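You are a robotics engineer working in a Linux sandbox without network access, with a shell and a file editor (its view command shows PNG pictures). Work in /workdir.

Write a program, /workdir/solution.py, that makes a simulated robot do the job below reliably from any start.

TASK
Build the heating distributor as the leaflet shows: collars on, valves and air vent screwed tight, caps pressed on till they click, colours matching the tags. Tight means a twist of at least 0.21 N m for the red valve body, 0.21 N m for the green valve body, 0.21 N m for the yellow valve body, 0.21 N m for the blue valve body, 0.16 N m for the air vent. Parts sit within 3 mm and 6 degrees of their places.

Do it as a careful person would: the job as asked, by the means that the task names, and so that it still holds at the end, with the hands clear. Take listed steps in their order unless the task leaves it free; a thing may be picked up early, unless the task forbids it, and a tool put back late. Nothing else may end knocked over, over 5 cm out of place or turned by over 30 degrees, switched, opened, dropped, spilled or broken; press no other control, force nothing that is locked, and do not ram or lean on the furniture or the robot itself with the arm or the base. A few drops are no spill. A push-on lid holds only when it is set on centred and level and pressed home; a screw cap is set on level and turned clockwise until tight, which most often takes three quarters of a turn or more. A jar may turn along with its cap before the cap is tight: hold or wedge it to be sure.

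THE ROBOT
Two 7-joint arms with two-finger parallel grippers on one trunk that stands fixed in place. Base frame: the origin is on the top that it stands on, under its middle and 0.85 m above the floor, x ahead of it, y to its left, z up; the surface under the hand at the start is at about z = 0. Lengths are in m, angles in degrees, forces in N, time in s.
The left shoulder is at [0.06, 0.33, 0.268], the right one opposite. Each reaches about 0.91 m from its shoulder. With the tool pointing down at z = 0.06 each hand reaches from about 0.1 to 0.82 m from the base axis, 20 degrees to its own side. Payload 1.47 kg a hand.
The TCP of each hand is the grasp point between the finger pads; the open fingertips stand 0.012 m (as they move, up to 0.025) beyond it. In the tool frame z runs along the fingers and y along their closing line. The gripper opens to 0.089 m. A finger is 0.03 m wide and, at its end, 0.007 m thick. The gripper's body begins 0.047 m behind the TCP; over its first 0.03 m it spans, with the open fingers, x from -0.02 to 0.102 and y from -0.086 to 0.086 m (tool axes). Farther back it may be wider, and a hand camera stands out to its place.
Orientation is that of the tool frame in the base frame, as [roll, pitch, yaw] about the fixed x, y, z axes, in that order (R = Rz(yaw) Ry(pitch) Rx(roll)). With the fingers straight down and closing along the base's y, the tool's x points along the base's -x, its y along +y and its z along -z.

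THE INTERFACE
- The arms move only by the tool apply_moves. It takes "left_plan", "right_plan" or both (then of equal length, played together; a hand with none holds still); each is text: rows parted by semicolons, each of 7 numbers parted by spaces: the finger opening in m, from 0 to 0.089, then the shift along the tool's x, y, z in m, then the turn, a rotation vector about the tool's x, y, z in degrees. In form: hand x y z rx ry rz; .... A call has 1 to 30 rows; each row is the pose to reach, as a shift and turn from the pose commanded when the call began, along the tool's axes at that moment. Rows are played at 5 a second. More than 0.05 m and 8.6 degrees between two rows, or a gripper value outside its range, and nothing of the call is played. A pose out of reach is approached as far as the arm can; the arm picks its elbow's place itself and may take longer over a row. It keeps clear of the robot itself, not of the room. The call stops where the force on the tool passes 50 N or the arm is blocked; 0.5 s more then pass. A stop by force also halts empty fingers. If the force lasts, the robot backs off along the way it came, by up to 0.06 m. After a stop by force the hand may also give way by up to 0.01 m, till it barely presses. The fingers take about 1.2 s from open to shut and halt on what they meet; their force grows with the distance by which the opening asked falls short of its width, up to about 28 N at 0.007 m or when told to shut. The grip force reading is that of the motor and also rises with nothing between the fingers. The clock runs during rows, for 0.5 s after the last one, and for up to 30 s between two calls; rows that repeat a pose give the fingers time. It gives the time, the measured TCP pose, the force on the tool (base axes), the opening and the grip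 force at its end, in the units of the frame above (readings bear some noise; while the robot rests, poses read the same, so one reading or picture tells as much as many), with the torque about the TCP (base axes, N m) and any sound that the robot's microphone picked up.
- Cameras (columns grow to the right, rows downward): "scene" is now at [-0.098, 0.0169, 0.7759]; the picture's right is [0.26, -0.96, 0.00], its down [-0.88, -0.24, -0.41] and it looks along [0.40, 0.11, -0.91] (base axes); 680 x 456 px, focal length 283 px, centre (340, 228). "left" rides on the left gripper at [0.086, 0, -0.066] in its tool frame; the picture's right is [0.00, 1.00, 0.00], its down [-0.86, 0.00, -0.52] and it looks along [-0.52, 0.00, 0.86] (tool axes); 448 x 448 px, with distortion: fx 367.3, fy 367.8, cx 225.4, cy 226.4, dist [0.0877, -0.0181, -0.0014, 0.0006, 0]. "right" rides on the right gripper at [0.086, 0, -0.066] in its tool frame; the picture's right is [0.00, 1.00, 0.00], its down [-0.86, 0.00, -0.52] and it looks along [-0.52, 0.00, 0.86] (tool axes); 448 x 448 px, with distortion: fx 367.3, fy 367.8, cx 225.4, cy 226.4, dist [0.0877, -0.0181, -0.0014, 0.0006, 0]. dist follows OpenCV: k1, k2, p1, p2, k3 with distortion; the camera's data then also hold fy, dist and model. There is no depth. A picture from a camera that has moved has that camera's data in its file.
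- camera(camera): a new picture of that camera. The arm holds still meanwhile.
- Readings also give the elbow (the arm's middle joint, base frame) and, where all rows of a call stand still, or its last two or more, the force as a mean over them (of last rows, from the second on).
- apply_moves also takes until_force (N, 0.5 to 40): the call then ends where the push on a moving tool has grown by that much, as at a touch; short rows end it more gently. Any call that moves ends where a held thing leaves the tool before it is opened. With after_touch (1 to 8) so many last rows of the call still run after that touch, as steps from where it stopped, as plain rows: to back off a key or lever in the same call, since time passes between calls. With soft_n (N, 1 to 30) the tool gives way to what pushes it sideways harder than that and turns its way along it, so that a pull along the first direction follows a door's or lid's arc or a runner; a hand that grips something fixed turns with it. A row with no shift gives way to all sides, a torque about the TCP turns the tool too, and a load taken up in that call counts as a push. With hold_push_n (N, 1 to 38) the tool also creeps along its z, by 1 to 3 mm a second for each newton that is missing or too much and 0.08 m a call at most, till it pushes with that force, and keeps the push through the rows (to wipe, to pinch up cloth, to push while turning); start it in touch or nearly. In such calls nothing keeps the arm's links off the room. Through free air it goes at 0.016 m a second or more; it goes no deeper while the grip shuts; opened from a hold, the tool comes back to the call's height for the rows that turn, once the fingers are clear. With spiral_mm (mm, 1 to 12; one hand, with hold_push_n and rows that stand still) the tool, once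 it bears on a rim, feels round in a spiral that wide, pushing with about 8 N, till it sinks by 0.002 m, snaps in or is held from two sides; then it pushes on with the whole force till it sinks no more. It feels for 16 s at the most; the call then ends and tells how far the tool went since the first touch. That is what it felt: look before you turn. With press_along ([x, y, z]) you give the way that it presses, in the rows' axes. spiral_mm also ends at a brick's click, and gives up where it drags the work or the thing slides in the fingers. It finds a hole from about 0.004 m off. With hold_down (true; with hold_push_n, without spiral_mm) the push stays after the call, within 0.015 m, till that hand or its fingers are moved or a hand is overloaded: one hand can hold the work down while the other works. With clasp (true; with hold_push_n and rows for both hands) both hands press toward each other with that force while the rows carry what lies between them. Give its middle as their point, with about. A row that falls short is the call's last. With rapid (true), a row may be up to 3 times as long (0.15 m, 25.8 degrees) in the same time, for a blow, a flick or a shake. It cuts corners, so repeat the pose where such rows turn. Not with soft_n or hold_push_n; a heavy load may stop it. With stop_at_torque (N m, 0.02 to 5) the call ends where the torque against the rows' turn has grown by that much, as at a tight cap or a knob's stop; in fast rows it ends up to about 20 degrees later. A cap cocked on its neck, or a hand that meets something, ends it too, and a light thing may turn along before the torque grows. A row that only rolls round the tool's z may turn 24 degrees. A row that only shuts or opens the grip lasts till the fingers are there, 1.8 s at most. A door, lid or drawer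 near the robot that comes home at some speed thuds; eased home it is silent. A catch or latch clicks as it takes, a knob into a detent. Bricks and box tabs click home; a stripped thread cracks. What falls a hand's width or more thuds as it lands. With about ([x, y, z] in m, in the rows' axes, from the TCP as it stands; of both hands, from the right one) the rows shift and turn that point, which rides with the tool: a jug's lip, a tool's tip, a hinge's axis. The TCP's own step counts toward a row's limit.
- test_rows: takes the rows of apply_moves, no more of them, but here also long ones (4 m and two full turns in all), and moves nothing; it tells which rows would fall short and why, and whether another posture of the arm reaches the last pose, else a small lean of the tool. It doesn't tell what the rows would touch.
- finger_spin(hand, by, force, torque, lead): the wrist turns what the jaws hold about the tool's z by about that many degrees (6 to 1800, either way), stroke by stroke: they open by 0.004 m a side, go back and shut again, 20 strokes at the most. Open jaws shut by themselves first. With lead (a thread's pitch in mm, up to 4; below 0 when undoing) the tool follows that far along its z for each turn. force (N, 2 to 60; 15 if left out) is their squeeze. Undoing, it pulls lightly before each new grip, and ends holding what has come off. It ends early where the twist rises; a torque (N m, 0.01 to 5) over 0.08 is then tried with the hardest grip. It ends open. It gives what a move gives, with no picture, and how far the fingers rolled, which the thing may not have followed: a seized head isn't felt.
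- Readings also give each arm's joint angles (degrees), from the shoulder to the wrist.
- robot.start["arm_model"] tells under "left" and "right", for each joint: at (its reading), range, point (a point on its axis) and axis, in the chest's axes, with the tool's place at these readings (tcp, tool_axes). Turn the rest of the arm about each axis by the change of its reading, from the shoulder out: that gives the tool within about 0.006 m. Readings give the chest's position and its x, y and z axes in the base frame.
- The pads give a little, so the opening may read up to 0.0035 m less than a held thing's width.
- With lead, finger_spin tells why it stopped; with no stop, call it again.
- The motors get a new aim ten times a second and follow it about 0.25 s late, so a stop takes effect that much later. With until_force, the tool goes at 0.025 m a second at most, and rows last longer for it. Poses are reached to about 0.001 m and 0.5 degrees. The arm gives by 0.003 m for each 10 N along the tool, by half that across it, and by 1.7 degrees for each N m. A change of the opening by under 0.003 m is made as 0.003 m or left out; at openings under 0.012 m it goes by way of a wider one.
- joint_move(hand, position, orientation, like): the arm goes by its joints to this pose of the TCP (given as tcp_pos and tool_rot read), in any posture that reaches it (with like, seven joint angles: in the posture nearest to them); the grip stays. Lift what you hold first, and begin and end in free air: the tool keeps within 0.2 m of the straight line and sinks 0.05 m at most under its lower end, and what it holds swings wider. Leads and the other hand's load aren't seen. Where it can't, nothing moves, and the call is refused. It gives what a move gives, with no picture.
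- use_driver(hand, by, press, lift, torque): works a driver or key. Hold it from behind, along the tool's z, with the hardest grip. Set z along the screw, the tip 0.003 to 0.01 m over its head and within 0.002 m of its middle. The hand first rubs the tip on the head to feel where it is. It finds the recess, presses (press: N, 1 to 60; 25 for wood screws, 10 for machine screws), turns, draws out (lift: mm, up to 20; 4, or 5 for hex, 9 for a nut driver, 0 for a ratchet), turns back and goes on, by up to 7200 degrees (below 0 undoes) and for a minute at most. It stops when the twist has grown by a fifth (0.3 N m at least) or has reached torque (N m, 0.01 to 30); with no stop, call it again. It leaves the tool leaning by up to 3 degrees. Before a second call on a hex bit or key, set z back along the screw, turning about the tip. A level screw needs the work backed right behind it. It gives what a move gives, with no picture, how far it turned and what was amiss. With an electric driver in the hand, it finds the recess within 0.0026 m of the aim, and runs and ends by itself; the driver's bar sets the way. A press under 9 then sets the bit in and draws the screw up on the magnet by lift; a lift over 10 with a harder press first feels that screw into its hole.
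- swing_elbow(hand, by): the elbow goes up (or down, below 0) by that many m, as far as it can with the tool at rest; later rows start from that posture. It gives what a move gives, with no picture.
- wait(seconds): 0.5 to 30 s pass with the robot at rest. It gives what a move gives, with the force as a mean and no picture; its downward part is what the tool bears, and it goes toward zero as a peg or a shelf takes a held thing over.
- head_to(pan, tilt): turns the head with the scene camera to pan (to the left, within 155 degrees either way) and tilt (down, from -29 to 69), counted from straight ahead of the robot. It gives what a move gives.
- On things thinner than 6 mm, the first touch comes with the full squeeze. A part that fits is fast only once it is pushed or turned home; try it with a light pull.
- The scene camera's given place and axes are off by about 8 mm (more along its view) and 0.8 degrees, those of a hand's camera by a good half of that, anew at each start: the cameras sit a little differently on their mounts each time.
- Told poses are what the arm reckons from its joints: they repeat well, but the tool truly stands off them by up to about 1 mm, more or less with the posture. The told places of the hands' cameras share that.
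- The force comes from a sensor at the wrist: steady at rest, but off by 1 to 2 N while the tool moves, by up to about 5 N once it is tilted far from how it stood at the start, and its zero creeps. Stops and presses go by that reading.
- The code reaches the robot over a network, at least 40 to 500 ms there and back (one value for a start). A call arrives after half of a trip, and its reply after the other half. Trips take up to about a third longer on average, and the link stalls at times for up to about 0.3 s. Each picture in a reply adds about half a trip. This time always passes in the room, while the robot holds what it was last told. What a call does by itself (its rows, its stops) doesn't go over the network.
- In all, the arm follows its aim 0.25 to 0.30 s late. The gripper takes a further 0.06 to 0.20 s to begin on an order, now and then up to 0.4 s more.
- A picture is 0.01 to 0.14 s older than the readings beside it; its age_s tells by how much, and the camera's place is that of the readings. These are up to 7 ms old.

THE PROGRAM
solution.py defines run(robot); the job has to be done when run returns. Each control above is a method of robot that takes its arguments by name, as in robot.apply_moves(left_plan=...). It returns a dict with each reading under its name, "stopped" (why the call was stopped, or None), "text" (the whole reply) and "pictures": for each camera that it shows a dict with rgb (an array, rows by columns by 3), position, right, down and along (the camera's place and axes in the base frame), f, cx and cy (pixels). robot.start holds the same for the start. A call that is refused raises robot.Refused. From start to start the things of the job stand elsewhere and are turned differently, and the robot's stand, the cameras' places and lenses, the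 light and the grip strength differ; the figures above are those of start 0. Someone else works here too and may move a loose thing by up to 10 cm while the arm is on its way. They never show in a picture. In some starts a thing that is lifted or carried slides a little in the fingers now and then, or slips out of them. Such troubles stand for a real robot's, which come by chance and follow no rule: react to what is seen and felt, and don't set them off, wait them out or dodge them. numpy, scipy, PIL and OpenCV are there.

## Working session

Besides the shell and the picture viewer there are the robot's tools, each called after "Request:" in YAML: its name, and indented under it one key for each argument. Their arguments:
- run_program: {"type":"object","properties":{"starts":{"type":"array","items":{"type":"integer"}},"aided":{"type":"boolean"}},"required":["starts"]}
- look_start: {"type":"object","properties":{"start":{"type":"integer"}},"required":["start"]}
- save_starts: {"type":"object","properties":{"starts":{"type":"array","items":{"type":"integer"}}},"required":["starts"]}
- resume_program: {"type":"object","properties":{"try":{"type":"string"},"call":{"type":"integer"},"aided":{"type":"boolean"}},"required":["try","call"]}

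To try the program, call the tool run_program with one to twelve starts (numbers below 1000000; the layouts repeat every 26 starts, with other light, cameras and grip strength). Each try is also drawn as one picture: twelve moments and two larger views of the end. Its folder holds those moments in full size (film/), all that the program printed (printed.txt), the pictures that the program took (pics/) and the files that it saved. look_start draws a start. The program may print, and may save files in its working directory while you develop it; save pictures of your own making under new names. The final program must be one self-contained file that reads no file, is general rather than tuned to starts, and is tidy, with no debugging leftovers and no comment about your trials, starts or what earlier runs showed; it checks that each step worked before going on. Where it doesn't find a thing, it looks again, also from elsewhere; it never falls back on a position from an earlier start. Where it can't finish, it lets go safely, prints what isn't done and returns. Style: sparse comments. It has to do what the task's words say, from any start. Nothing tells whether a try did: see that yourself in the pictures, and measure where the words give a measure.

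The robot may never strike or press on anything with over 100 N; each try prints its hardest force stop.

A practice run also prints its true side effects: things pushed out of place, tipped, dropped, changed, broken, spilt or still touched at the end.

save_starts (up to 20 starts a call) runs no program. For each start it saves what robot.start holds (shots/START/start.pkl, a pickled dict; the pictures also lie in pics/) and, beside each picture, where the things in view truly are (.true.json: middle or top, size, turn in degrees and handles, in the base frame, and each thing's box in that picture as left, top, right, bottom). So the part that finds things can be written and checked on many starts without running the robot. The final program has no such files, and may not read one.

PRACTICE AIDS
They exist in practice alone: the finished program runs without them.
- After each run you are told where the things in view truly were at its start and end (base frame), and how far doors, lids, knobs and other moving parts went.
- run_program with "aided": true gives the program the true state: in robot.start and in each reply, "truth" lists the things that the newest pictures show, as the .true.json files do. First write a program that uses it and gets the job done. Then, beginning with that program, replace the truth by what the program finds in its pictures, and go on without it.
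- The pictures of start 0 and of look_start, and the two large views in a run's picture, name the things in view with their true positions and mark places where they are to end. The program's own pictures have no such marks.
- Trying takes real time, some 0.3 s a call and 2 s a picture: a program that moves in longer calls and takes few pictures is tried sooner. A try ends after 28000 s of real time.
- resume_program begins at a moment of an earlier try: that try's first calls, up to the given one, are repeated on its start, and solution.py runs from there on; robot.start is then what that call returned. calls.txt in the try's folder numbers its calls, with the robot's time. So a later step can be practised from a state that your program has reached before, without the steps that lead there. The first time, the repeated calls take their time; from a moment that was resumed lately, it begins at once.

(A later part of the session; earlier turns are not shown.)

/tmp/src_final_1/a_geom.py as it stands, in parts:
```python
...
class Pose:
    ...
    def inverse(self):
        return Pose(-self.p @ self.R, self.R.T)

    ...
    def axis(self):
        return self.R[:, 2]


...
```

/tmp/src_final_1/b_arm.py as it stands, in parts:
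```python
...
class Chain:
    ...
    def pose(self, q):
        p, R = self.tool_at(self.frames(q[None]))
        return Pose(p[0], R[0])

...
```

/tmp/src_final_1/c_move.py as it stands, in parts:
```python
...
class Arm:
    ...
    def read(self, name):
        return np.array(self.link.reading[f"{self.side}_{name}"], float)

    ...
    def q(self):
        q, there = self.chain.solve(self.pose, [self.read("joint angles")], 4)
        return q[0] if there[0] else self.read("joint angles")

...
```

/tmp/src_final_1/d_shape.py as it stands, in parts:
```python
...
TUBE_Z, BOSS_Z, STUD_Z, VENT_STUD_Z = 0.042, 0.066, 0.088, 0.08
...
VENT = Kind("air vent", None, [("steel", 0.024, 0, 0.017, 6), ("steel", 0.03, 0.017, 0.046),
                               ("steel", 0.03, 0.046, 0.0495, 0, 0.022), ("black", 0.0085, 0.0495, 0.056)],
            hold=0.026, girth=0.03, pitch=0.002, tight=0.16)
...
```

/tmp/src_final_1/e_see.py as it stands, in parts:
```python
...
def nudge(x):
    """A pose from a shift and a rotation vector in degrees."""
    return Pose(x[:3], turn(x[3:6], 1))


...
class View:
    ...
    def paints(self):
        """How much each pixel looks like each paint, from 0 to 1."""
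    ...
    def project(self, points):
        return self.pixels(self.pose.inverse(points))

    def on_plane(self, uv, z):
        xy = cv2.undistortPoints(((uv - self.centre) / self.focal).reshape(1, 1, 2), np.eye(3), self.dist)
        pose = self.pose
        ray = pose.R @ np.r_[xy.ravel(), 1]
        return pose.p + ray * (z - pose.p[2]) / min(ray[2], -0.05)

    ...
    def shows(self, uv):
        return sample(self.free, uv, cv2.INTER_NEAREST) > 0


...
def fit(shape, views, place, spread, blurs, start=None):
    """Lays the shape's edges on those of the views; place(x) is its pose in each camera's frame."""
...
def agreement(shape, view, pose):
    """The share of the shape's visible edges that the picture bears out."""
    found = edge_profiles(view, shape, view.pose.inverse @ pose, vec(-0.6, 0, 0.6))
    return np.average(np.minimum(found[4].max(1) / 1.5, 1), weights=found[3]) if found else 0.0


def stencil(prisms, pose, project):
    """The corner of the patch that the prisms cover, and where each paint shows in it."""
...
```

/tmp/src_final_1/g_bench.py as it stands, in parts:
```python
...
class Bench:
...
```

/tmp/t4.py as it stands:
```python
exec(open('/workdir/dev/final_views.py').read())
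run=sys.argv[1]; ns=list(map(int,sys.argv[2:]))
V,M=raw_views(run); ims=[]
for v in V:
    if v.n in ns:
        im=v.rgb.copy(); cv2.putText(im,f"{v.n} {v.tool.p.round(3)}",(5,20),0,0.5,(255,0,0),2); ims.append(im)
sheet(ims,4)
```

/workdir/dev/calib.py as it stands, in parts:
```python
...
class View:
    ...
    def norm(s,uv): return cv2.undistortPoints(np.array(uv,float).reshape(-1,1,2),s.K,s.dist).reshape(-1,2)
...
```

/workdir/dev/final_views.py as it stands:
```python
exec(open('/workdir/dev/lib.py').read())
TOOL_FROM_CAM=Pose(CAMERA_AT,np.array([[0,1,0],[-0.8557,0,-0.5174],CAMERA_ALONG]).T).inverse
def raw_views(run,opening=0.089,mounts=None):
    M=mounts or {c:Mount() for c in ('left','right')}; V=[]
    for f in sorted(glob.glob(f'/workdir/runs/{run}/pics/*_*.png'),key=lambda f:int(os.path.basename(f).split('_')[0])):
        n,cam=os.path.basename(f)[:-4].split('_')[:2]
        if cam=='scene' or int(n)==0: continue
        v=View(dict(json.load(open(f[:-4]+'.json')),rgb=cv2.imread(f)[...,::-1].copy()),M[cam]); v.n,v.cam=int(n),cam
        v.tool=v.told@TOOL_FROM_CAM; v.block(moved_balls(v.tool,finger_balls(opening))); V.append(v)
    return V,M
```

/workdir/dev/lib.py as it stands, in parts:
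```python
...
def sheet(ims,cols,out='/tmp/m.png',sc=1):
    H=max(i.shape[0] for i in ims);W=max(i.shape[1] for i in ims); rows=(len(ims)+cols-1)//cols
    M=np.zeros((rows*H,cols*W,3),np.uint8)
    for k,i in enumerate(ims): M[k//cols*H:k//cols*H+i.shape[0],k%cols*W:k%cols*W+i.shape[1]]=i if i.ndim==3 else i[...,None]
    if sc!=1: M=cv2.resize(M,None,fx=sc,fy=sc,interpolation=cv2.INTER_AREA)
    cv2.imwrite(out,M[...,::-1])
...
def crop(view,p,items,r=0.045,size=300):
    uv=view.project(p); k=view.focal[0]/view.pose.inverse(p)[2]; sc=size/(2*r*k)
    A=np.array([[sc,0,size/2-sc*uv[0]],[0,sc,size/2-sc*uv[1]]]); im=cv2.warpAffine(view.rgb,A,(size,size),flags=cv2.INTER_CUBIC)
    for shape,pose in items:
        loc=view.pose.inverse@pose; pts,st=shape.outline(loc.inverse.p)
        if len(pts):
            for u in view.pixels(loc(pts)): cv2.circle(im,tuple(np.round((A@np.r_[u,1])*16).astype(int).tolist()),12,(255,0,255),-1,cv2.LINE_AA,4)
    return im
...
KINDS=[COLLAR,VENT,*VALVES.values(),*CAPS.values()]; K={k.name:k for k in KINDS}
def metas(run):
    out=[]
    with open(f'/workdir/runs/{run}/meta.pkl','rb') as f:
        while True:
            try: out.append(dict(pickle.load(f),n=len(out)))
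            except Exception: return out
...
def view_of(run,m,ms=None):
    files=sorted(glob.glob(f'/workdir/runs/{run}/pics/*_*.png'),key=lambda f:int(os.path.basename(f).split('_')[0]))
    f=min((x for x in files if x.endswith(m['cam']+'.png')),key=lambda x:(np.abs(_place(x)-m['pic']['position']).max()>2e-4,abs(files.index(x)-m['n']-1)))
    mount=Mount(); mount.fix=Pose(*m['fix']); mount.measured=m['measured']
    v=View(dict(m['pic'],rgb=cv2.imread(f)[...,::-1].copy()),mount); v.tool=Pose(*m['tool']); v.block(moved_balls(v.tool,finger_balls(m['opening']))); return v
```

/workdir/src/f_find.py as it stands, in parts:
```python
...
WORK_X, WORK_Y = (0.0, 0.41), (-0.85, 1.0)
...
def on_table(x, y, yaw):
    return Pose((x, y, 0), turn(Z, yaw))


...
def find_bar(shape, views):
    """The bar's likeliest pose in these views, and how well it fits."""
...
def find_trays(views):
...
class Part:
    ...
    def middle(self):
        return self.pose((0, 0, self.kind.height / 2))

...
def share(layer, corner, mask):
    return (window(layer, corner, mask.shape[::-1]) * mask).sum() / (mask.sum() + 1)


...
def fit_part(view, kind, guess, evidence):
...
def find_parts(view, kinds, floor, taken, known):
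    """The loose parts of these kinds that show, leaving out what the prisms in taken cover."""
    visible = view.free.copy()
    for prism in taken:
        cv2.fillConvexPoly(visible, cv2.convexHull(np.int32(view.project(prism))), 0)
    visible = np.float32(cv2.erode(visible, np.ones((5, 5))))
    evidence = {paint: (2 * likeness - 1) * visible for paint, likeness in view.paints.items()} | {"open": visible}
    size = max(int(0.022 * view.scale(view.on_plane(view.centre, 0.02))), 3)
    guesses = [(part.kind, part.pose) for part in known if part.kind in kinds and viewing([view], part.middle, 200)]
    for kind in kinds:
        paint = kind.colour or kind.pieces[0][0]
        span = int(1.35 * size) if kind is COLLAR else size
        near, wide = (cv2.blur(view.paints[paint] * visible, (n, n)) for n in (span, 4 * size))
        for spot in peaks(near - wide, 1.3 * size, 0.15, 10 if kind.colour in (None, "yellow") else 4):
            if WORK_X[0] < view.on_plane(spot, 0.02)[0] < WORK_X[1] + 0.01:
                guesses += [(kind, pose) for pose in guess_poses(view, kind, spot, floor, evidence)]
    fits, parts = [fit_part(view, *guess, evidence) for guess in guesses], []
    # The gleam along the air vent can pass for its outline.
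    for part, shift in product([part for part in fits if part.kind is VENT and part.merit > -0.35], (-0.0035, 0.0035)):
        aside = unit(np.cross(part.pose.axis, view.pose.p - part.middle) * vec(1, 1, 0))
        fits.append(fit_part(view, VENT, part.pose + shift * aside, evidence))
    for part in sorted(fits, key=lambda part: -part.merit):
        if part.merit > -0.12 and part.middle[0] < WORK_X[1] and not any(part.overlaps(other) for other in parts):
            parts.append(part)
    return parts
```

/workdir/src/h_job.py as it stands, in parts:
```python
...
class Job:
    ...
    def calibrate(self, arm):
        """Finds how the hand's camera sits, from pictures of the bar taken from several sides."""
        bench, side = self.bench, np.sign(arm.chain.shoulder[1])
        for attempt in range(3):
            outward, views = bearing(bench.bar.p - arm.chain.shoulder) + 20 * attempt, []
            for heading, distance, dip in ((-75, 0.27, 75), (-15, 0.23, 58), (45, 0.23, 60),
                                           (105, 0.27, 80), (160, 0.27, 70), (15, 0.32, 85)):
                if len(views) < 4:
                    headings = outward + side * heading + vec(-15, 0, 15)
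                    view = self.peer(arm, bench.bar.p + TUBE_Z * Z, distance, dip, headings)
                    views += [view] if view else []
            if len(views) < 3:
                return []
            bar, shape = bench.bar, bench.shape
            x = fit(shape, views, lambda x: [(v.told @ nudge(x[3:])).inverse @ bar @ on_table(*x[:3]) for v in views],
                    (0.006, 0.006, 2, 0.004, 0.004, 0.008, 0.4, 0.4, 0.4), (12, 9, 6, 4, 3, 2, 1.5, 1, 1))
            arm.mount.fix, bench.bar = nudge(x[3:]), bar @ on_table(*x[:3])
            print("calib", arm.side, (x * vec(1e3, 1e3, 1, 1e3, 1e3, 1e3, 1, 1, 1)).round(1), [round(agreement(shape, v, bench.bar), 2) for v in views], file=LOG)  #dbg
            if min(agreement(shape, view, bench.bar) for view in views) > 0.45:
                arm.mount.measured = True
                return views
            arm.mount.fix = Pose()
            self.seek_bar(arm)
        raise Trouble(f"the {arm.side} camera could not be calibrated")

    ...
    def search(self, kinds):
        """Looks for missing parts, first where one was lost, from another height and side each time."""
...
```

View /tmp/m.png

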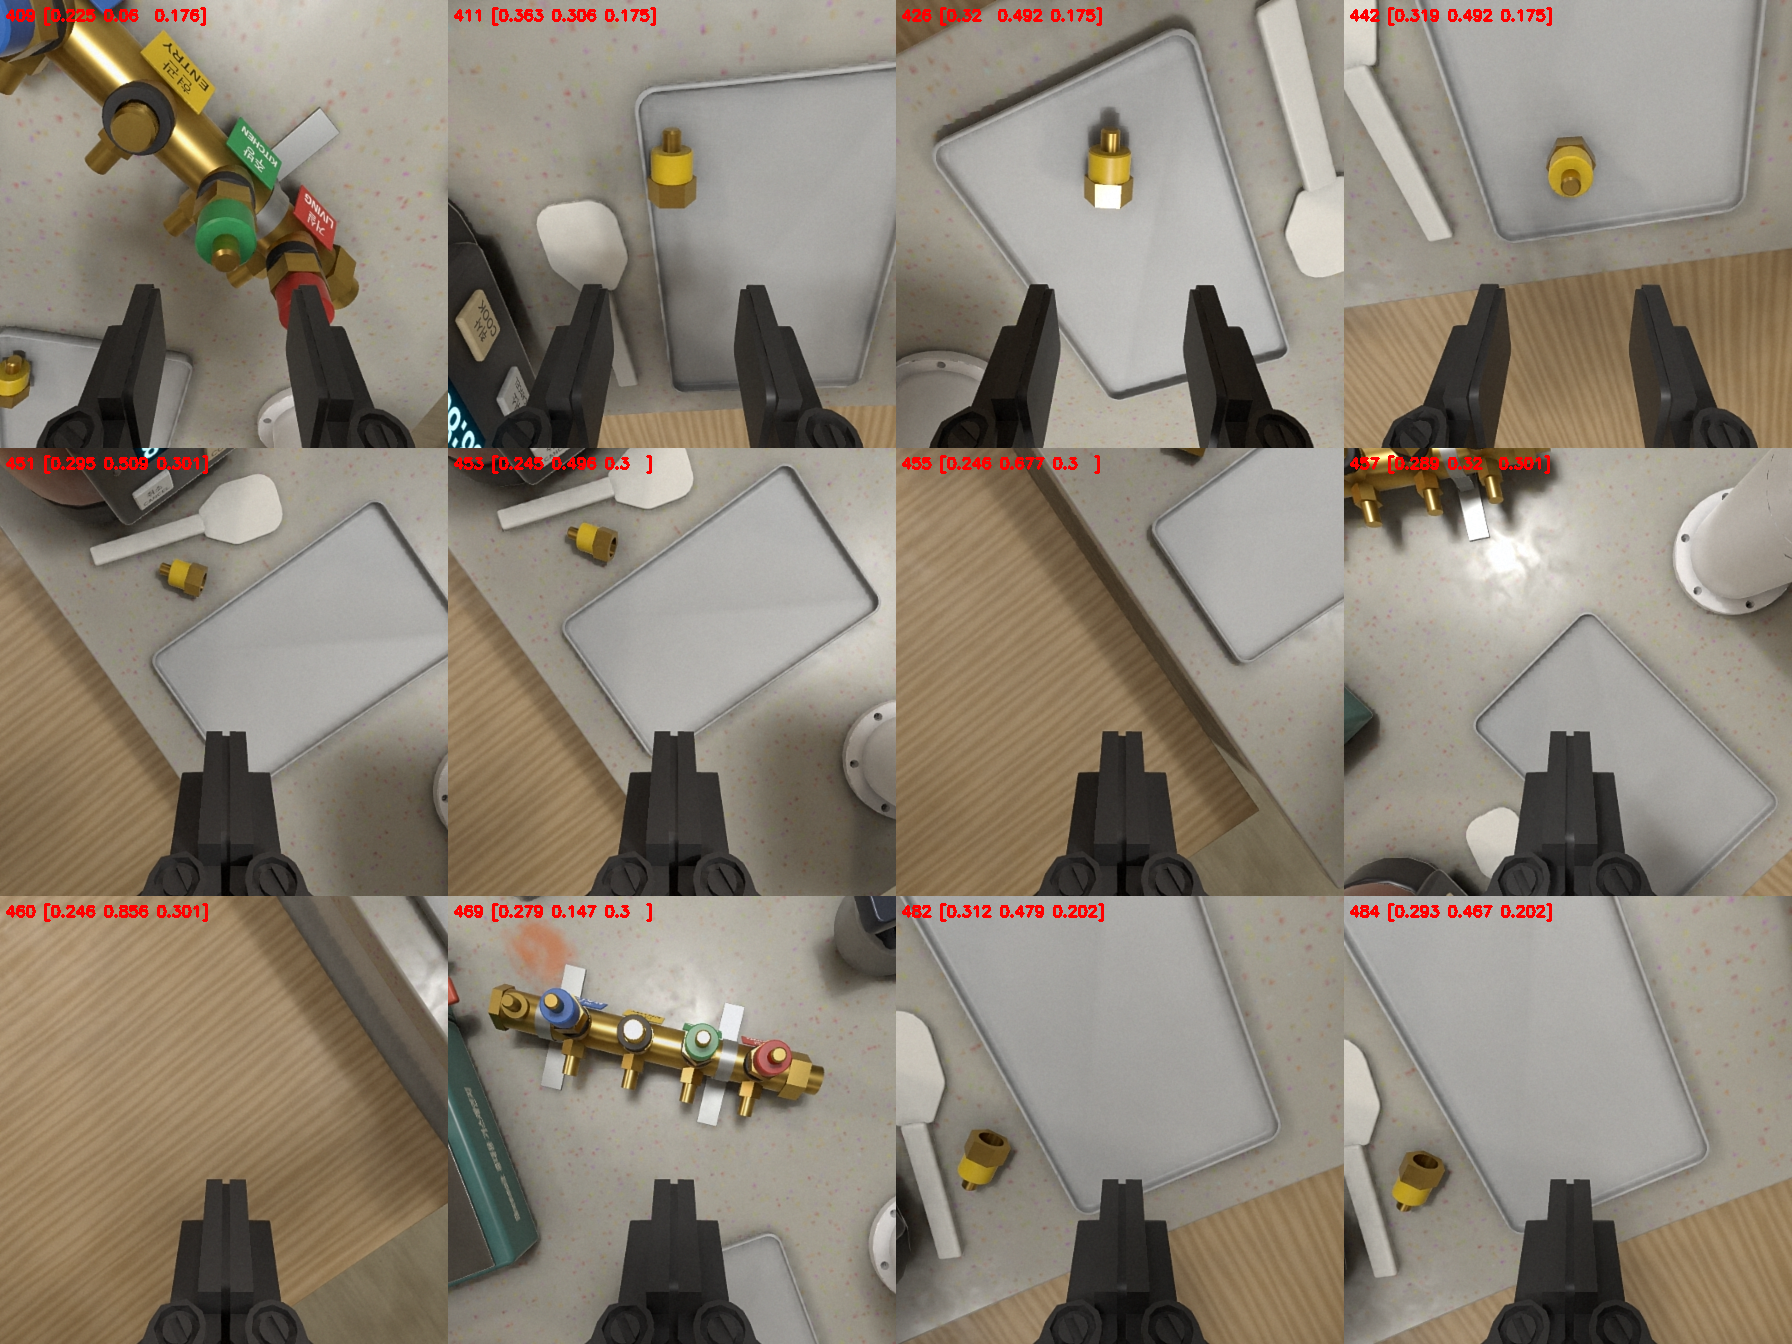

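```bash
cd /workdir; cat > /tmp/t5.py <<'EOF'
exec(open('/workdir/dev/final_views.py').read())
import random
src=open('/workdir/src/f_find.py').read()
src=src.replace("if WORK_X[0] < view.on_plane(spot, 0.02)[0] < WORK_X[1] + 0.01:","if 0.40 < view.on_plane(spot, 0.02)[0] < 0.49:").replace("part.middle[0] < WORK_X[1] and","0.41 < part.middle[0] < 0.48 and")
exec(src)
random.seed(1); out=[]; n=0; t0=time.time()
runs=[os.path.basename(r) for r in sorted(glob.glob('/workdir/runs/03[02]_*')+glob.glob('/workdir/runs/028_*'))]
items=[(run,m) for run in runs for m in metas(run) if m['measured']]
random.shuffle(items)
for run,m in items:
    v=view_of(run,m)
    strip=np.array([(0.45,y,0.01) for y in np.arange(-0.4,0.7,0.02)])
    if v.shows(v.project(strip)).sum()<6: continue
    n+=1
    for p in find_parts(v,KINDS,lambda p:0.0,[],[]):
        p.merit+=0.5*(0.4-np.linalg.norm(p.middle-v.pose.p))
        out.append((p.merit,run,m['n'],p.kind.name,p.middle.round(3),round(np.linalg.norm(p.middle-v.pose.p),2),crop(v,p.middle,[(p.kind.shape,p.pose)],0.06,220)))
    if time.time()-t0>480: break
out.sort(key=lambda e:-e[0]); print(n,len(out))
for e in out[:40]: print(round(e[0],2),*e[1:6])
sheet([e[6] for e in out[:40]],8)
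EOF
export OMP_NUM_THREADS=1 OPENBLAS_NUM_THREADS=1; timeout 570 python3 /tmp/t5.py
```

```text
523 62
0.23 028_start42 36 red cap [ 0.477 -0.017  0.015] 0.36
0.23 032_start90 32 yellow valve [0.458 0.073 0.023] 0.38
0.15 028_start42 29 red cap [ 0.46  -0.01   0.015] 0.29
0.15 030_start29 51 yellow valve [0.416 0.057 0.014] 0.28
0.15 030_start41 45 red cap [ 0.464 -0.171  0.015] 0.31
0.13 032_start50 17 air vent [ 0.439 -0.057  0.015] 0.26
0.12 028_start51 37 air vent [0.43  0.403 0.015] 0.44
0.11 032_start50 42 red cap [ 0.451 -0.064  0.015] 0.42
0.11 028_start33 47 red cap [ 0.423 -0.055  0.015] 0.26
0.11 032_start90 36 yellow valve [0.445 0.073 0.023] 0.32
0.1 030_start41 45 air vent [ 0.45  -0.225  0.015] 0.32
0.1 028_start27 43 red cap [ 0.438 -0.058  0.015] 0.4
0.1 030_start34 43 red cap [ 0.447 -0.067  0.015] 0.4
0.09 030_start30 41 yellow valve [0.452 0.144 0.014] 0.39
0.09 032_start90 21 yellow valve [0.428 0.064 0.024] 0.41
0.09 030_start41 36 red cap [ 0.476 -0.173  0.015] 0.35
0.09 030_start34 43 air vent [ 0.446 -0.123  0.015] 0.41
0.05 032_start50 27 air vent [0.426 0.453 0.015] 0.31
0.02 028_start42 16 air vent [0.41  0.062 0.015] 0.27
0.02 032_start50 16 air vent [ 0.438 -0.056  0.015] 0.27
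0.01 030_start29 58 yellow valve [0.418 0.068 0.014] 0.27
0.01 030_start35 36 air vent [0.453 0.109 0.015] 0.41
-0.0 028_start42 17 air vent [0.411 0.062 0.015] 0.26
-0.0 032_start44 53 air vent [ 0.426 -0.078  0.015] 0.28
-0.0 032_start43 25 air vent [ 0.453 -0.081  0.015] 0.39
-0.02 030_start41 50 air vent [ 0.425 -0.402  0.028] 0.27
-0.02 032_start90 36 yellow valve [0.411 0.075 0.014] 0.31
-0.03 028_start51 46 yellow valve [ 0.412 -0.027  0.023] 0.39
-0.03 032_start49 49 air vent [ 0.445 -0.257  0.015] 0.37
-0.04 028_start42 16 air vent [ 0.459 -0.151  0.015] 0.37
-0.04 028_start42 17 air vent [ 0.419 -0.032  0.015] 0.28
-0.04 032_start44 43 yellow valve [0.464 0.025 0.023] 0.4
-0.04 032_start50 42 air vent [ 0.465 -0.134  0.015] 0.43
-0.04 028_start51 22 yellow valve [0.431 0.008 0.014] 0.4
-0.04 032_start90 20 yellow valve [0.421 0.071 0.014] 0.42
-0.05 030_start30 32 yellow valve [0.447 0.032 0.014] 0.4
-0.05 032_start90 34 yellow valve [0.44  0.079 0.014] 0.33
-0.05 028_start27 45 red cap [ 0.474 -0.068  0.015] 0.32
-0.06 028_start33 26 air vent [ 0.411 -0.033  0.015] 0.29
-0.06 030_start36 57 air vent [ 0.464 -0.027  0.015] 0.31
```

View /tmp/m.png

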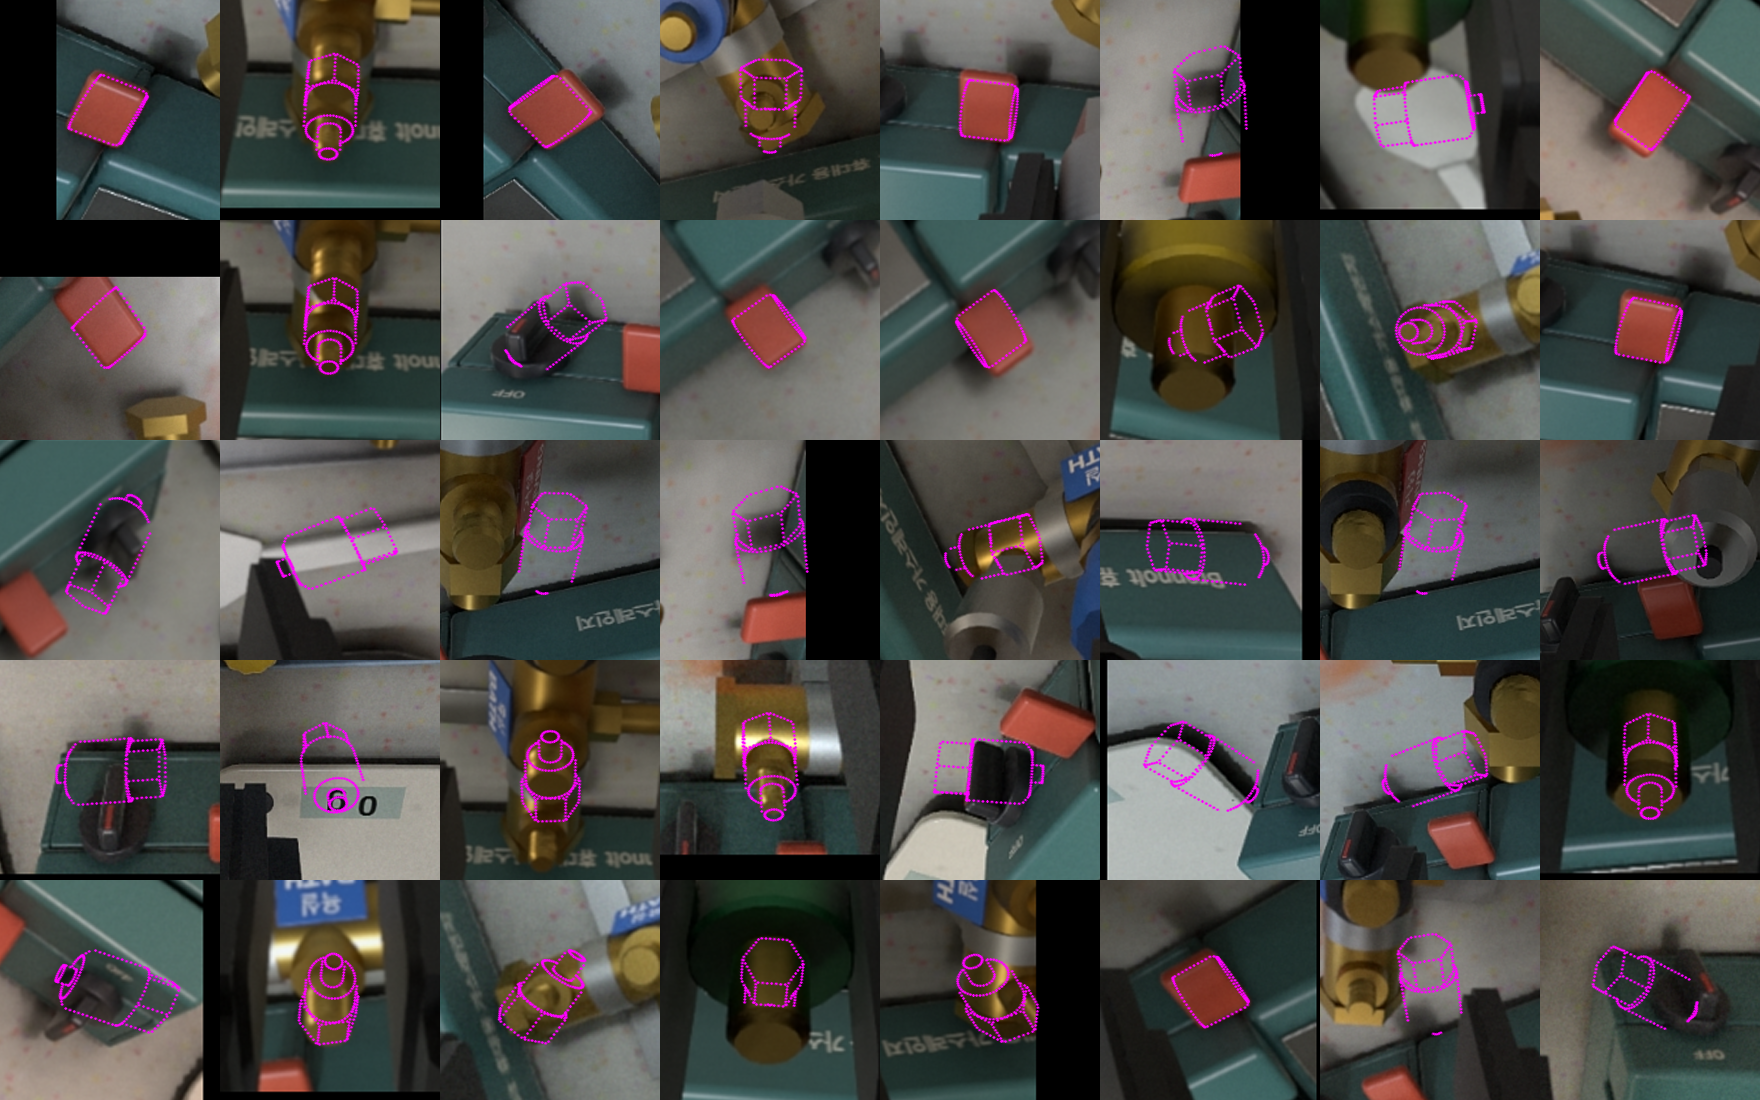

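```bash
cd /workdir; cat runs/034_start803106/printed.txt; python3 - <<'EOF'
exec(open('/workdir/dev/final_views.py').read())
V,M=raw_views('034_start803106')
R=[v for v in V if v.n>400]
print([(v.n,v.cam[0],v.tool.p.round(2).tolist()) for v in R])
EOF
grep -h hover runs/03[02]_*/log.txt runs/028_*/log.txt | python3 -c "
import sys,re,collections,numpy as np
D=collections.defaultdict(list)
for l in sys.stdin:
    m=re.match(r'\s*hover (?:red |green |yellow |blue )?([a-z ]+) \[(.*)',l); k=m.group(1)
    x=re.search(r'\((?:np.float\d+\()?(-?[\d.]+)',m.group(2)); D[k].append(float(x.group(1)) if x else -1)
for k,v in D.items(): print(k,len(v),np.percentile(v,[0,5,10,25,50,75,100]).round(2))
"
```

```text
the air vent is not where it was; trying again
the air vent is not where it was; trying again
the air vent is not where it was; trying again
the air vent was not gripped; trying again
the air vent is not where it was; trying again
the air vent is not where it was; trying again
The distributor is built.
[(417, 'l', [0.32, 0.49, 0.17]), (426, 'l', [0.27, 0.03, 0.2]), (474, 'l', [0.27, 0.03, 0.18]), (480, 'r', [0.21, -0.21, 0.18]), (482, 'r', [0.19, -0.19, 0.3]), (484, 'r', [0.21, -0.21, 0.18]), (485, 'r', [0.21, -0.21, 0.18]), (487, 'r', [0.19, -0.19, 0.3]), (489, 'r', [0.21, -0.21, 0.18]), (506, 'r', [0.22, -0.09, 0.18]), (516, 'r', [0.22, -0.08, 0.18]), (517, 'r', [0.22, -0.08, 0.18]), (519, 'r', [0.19, -0.1, 0.3]), (521, 'r', [0.24, -0.07, 0.3]), (524, 'r', [0.24, -0.23, 0.3]), (526, 'r', [0.22, -0.01, 0.18]), (545, 'r', [0.19, -0.11, 0.18]), (554, 'r', [0.37, -0.03, 0.2]), (611, 'r', [0.37, -0.03, 0.18]), (613, 'r', [0.31, -0.21, 0.18]), (622, 'r', [0.32, -0.0, 0.19]), (633, 'r', [0.32, -0.0, 0.18]), (641, 'l', [0.27, -0.32, 0.18]), (658, 'l', [0.17, 0.09, 0.18]), (672,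 'l', [0.18, 0.09, 0.18]), (675, 'r', [0.21, -0.35, 0.18]), (685, 'r', [0.23, 0.06, 0.19]), (699, 'r', [0.22, 0.06, 0.18]), (701, 'r', [0.32, -0.36, 0.18]), (709, 'r', [0.27, 0.03, 0.19]), (725, 'r', [0.27, 0.03, 0.18])]
collar 112 [-1.    0.43  0.52  0.58  0.64  0.71  0.81]
valve 179 [-1.    0.34  0.39  0.48  0.59  0.67  0.87]
air vent 60 [-1.   -0.03  0.2   0.32  0.42  0.56  0.71]
cap 83 [0.05 0.2  0.22 0.27 0.34 0.44 0.55]
```

```bash
cd /workdir; python3 /tmp/t4.py 034_start803106 480 482 484 485 487 489 506 516 517 519 526 545
```

```text
(no output)
```

View /tmp/m.png

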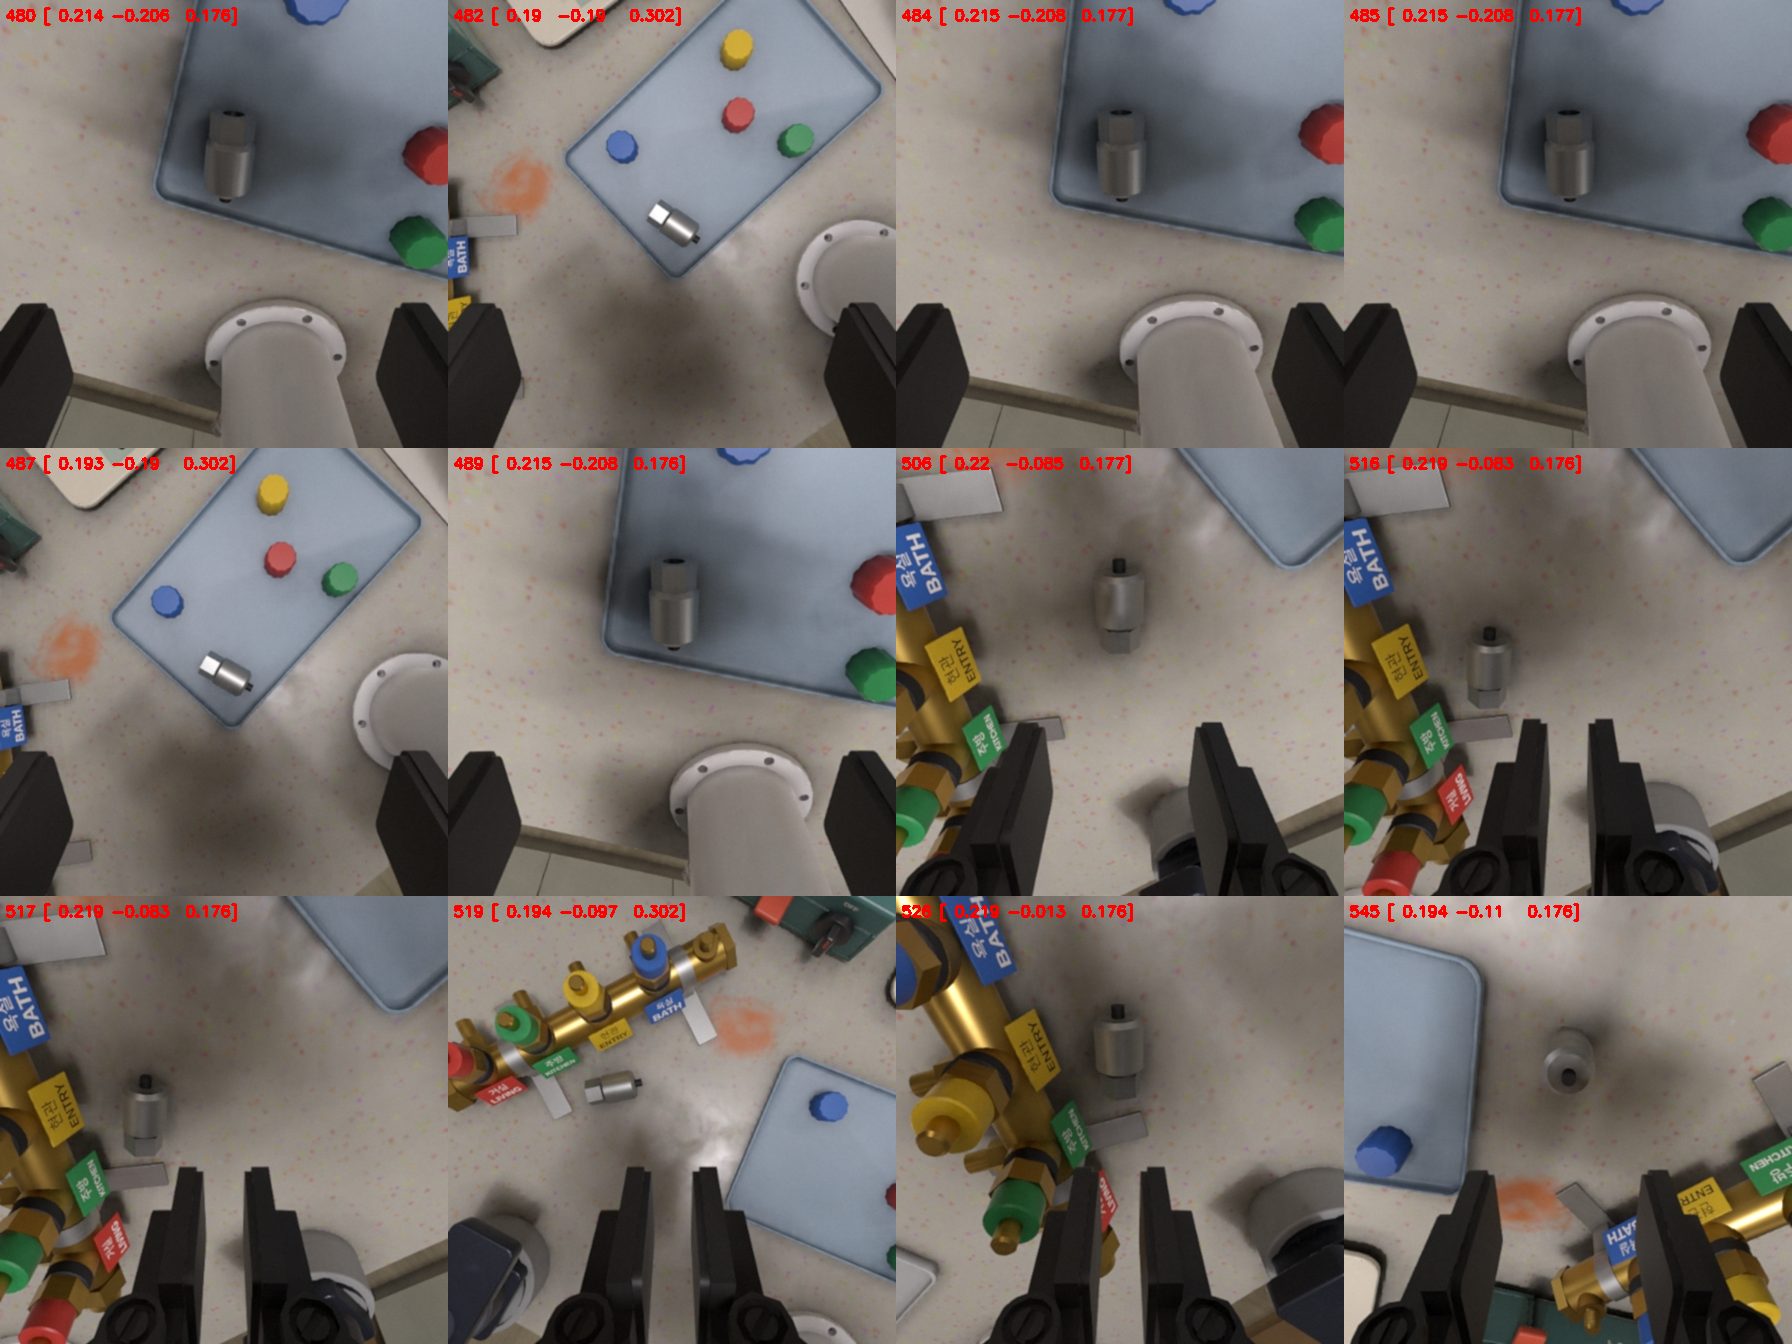

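```bash
cd /workdir; cat >> dev/final_views.py <<'EOF'
def calibrated(run,opening=0.089):
    V,M=raw_views(run,opening); S=[]
    for v in V:
        if abs(v.told.p[2]-0.44)>0.012: break
        S.append(v)
    shape=Bench().shape; bar,q=find_bar(shape,S); rest=V[len(S):len(S)+14]
    for cam in ('left','right'):
        c=[v for v in rest if v.cam==cam and np.abs(v.project(bar.p+TUBE_Z*Z)-v.centre).max()<75 and 0.2<np.linalg.norm(v.told.p-bar.p-TUBE_Z*Z)<0.34 and v.tool.p[2]>0.1][:4]
        if len(c)<3: continue
        x=fit(shape,c,lambda x:[(v.told@nudge(x[3:])).inverse@bar@on_table(*x[:3]) for v in c],(0.006,0.006,2,0.004,0.004,0.008,0.4,0.4,0.4),(12,9,6,4,3,2,1.5,1,1))
        M[cam].fix,bar=nudge(x[3:]),bar@on_table(*x[:3]); M[cam].measured=min(agreement(shape,v,bar) for v in c)>0.45
    b=Bench(); b.bar=bar; b.trays=[p for q,p in find_trays(S)[:2]]
    return V,M,b
EOF
cat > /tmp/t6.py <<'EOF'
exec(open('/workdir/dev/final_views.py').read())
V,M,b=calibrated('034_start803106',0.089); print({c:m.measured for c,m in M.items()})
N={v.n:v for v in V}; ims=[]
def ev(view):
    visible=np.float32(cv2.erode(view.free,np.ones((5,5))))
    return {paint:(2*l-1)*visible for paint,l in view.paints.items()}|{"open":visible}
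for ref,ns in ((482,(480,482,484,485,489)),(519,(516,517,519,526)),(506,(506,)),(545,(545,))):
    P=max(find_parts(N[ref],[VENT],b.floor,[],[]),key=lambda p:p.merit); print('ref',ref,P.middle.round(3),P.pose.axis.round(2),round(P.merit,2))
    for n in ns:
        v=N[n]; e=ev(v); p=fit_part(v,VENT,P.pose,e)
        corner,masks=stencil(VENT.shape.solid,p.pose,v.project)
        print(n,round(p.merit,2),(1e3*(p.middle-P.middle)).round(1),'edge',round(agreement(VENT.shape,v,p.pose),2),'tip',round(agreement(VENT.tip,v,p.pose),2),{k:round(float(share(e[k],corner,m)),2) for k,m in masks.items()},'| fresh',[(round(q.merit,2),(1e3*(q.middle-P.middle)).round().tolist()) for q in find_parts(v,[VENT],b.floor,[],[])],'| known',[(round(q.merit,2),(1e3*(q.middle-P.middle)).round().tolist()) for q in find_parts(v,[VENT],b.floor,[],[P])])
        ims.append(crop(v,p.middle,[(VENT.shape,p.pose)],0.05,300))
        rgb=v.rgb; v.rgb=np.uint8(np.dstack([v.paints['steel'],np.linalg.norm(v.edges,axis=2).clip(0,2)/2,v.paints['black']])*255); ims.append(crop(v,p.middle,[],0.05,300)); v.rgb=rgb
sheet(ims,6)
EOF
export OMP_NUM_THREADS=1 OPENBLAS_NUM_THREADS=1; timeout 570 python3 /tmp/t6.py
```

```text
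{'left': np.True_, 'right': np.True_}
ref 482 [ 0.215 -0.209  0.019] [-0.94 -0.34  0.  ] 0.46
480 -0.26 [0.4 0.7 0. ] edge 0.47 tip 0.45 {'black': -0.03, 'steel': -0.24} | fresh [(np.float64(-0.09), [-215.0, -69.0, -4.0])] | known [(np.float64(-0.09), [-215.0, -69.0, -4.0])]
482 0.45 [0.1 0.1 0. ] edge 0.67 tip 0.71 {'black': 0.85, 'steel': 0.67} | fresh [(np.float64(0.46), [0.0, 0.0, 0.0])] | known [(np.float64(0.46), [0.0, 0.0, 0.0])]
484 -0.29 [0.4 0.4 0. ] edge 0.47 tip 0.44 {'black': -0.03, 'steel': -0.34} | fresh [(np.float64(-0.06), [-218.0, -69.0, -4.0])] | known [(np.float64(-0.06), [-218.0, -69.0, -4.0])]
485 -0.28 [0.3 0.4 0. ] edge 0.47 tip 0.41 {'black': 0.09, 'steel': -0.34} | fresh [(np.float64(-0.09), [-218.0, -69.0, -4.0])] | known [(np.float64(-0.09), [-218.0, -69.0, -4.0])]
489 -0.05 [-0.5  0.4  0. ] edge 0.51 tip 0.65 {'black': 0.4, 'steel': -0.39} | fresh [(np.float64(-0.1), [-215.0, -68.0, -4.0])] | known [(np.float64(0.01), [-1.0, 0.0, 0.0]), (np.float64(-0.1), [-215.0, -68.0, -4.0])]
ref 519 [ 0.136 -0.086  0.015] [ 0.9   0.44 -0.  ] 0.09
516 -1.2 [ 0.  -0.1  0. ] edge 0.1 tip 0.07 {'black': -0.99, 'steel': -1.0} | fresh [(np.float64(-0.09), [-5.0, 142.0, -0.0])] | known [(np.float64(-0.09), [-5.0, 142.0, -0.0])]
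517 -1.21 [ 0.  -0.1  0. ] edge 0.11 tip 0.06 {'black': -0.99, 'steel': -1.0} | fresh [(np.float64(-0.09), [-5.0, 142.0, -0.0])] | known [(np.float64(-0.09), [-5.0, 142.0, -0.0])]
519 0.05 [0.3 0.8 0. ] edge 0.4 tip 0.51 {'black': 0.69, 'steel': 0.8} | fresh [(np.float64(0.09), [0.0, 0.0, 0.0])] | known [(np.float64(0.09), [0.0, 0.0, 0.0])]
526 -1 [-0.3 -0.2  0. ] edge 0.08 tip 0.05 {'black': -0.99, 'steel': -0.83} | fresh [] | known []
ref 506 [ 0.219 -0.084  0.015] [ 0.77 -0.64  0.  ] 0.29
506 0.28 [-0.2 -0.   0. ] edge 0.57 tip 0.7 {'black': 0.98, 'steel': 0.23} | fresh [(np.float64(0.29), [0.0, 0.0, 0.0])] | known [(np.float64(0.29), [0.0, 0.0, 0.0])]
ref 545 [ 0.195 -0.11   0.028] [0. 0. 1.] 0.44
545 0.43 [ 0.1 -0.   0. ] edge 0.63 tip 0.81 {'black': 0.98, 'steel': 0.35} | fresh [(np.float64(0.44), [0.0, 0.0, 0.0])] | known [(np.float64(0.44), [0.0, 0.0, 0.0])]
```

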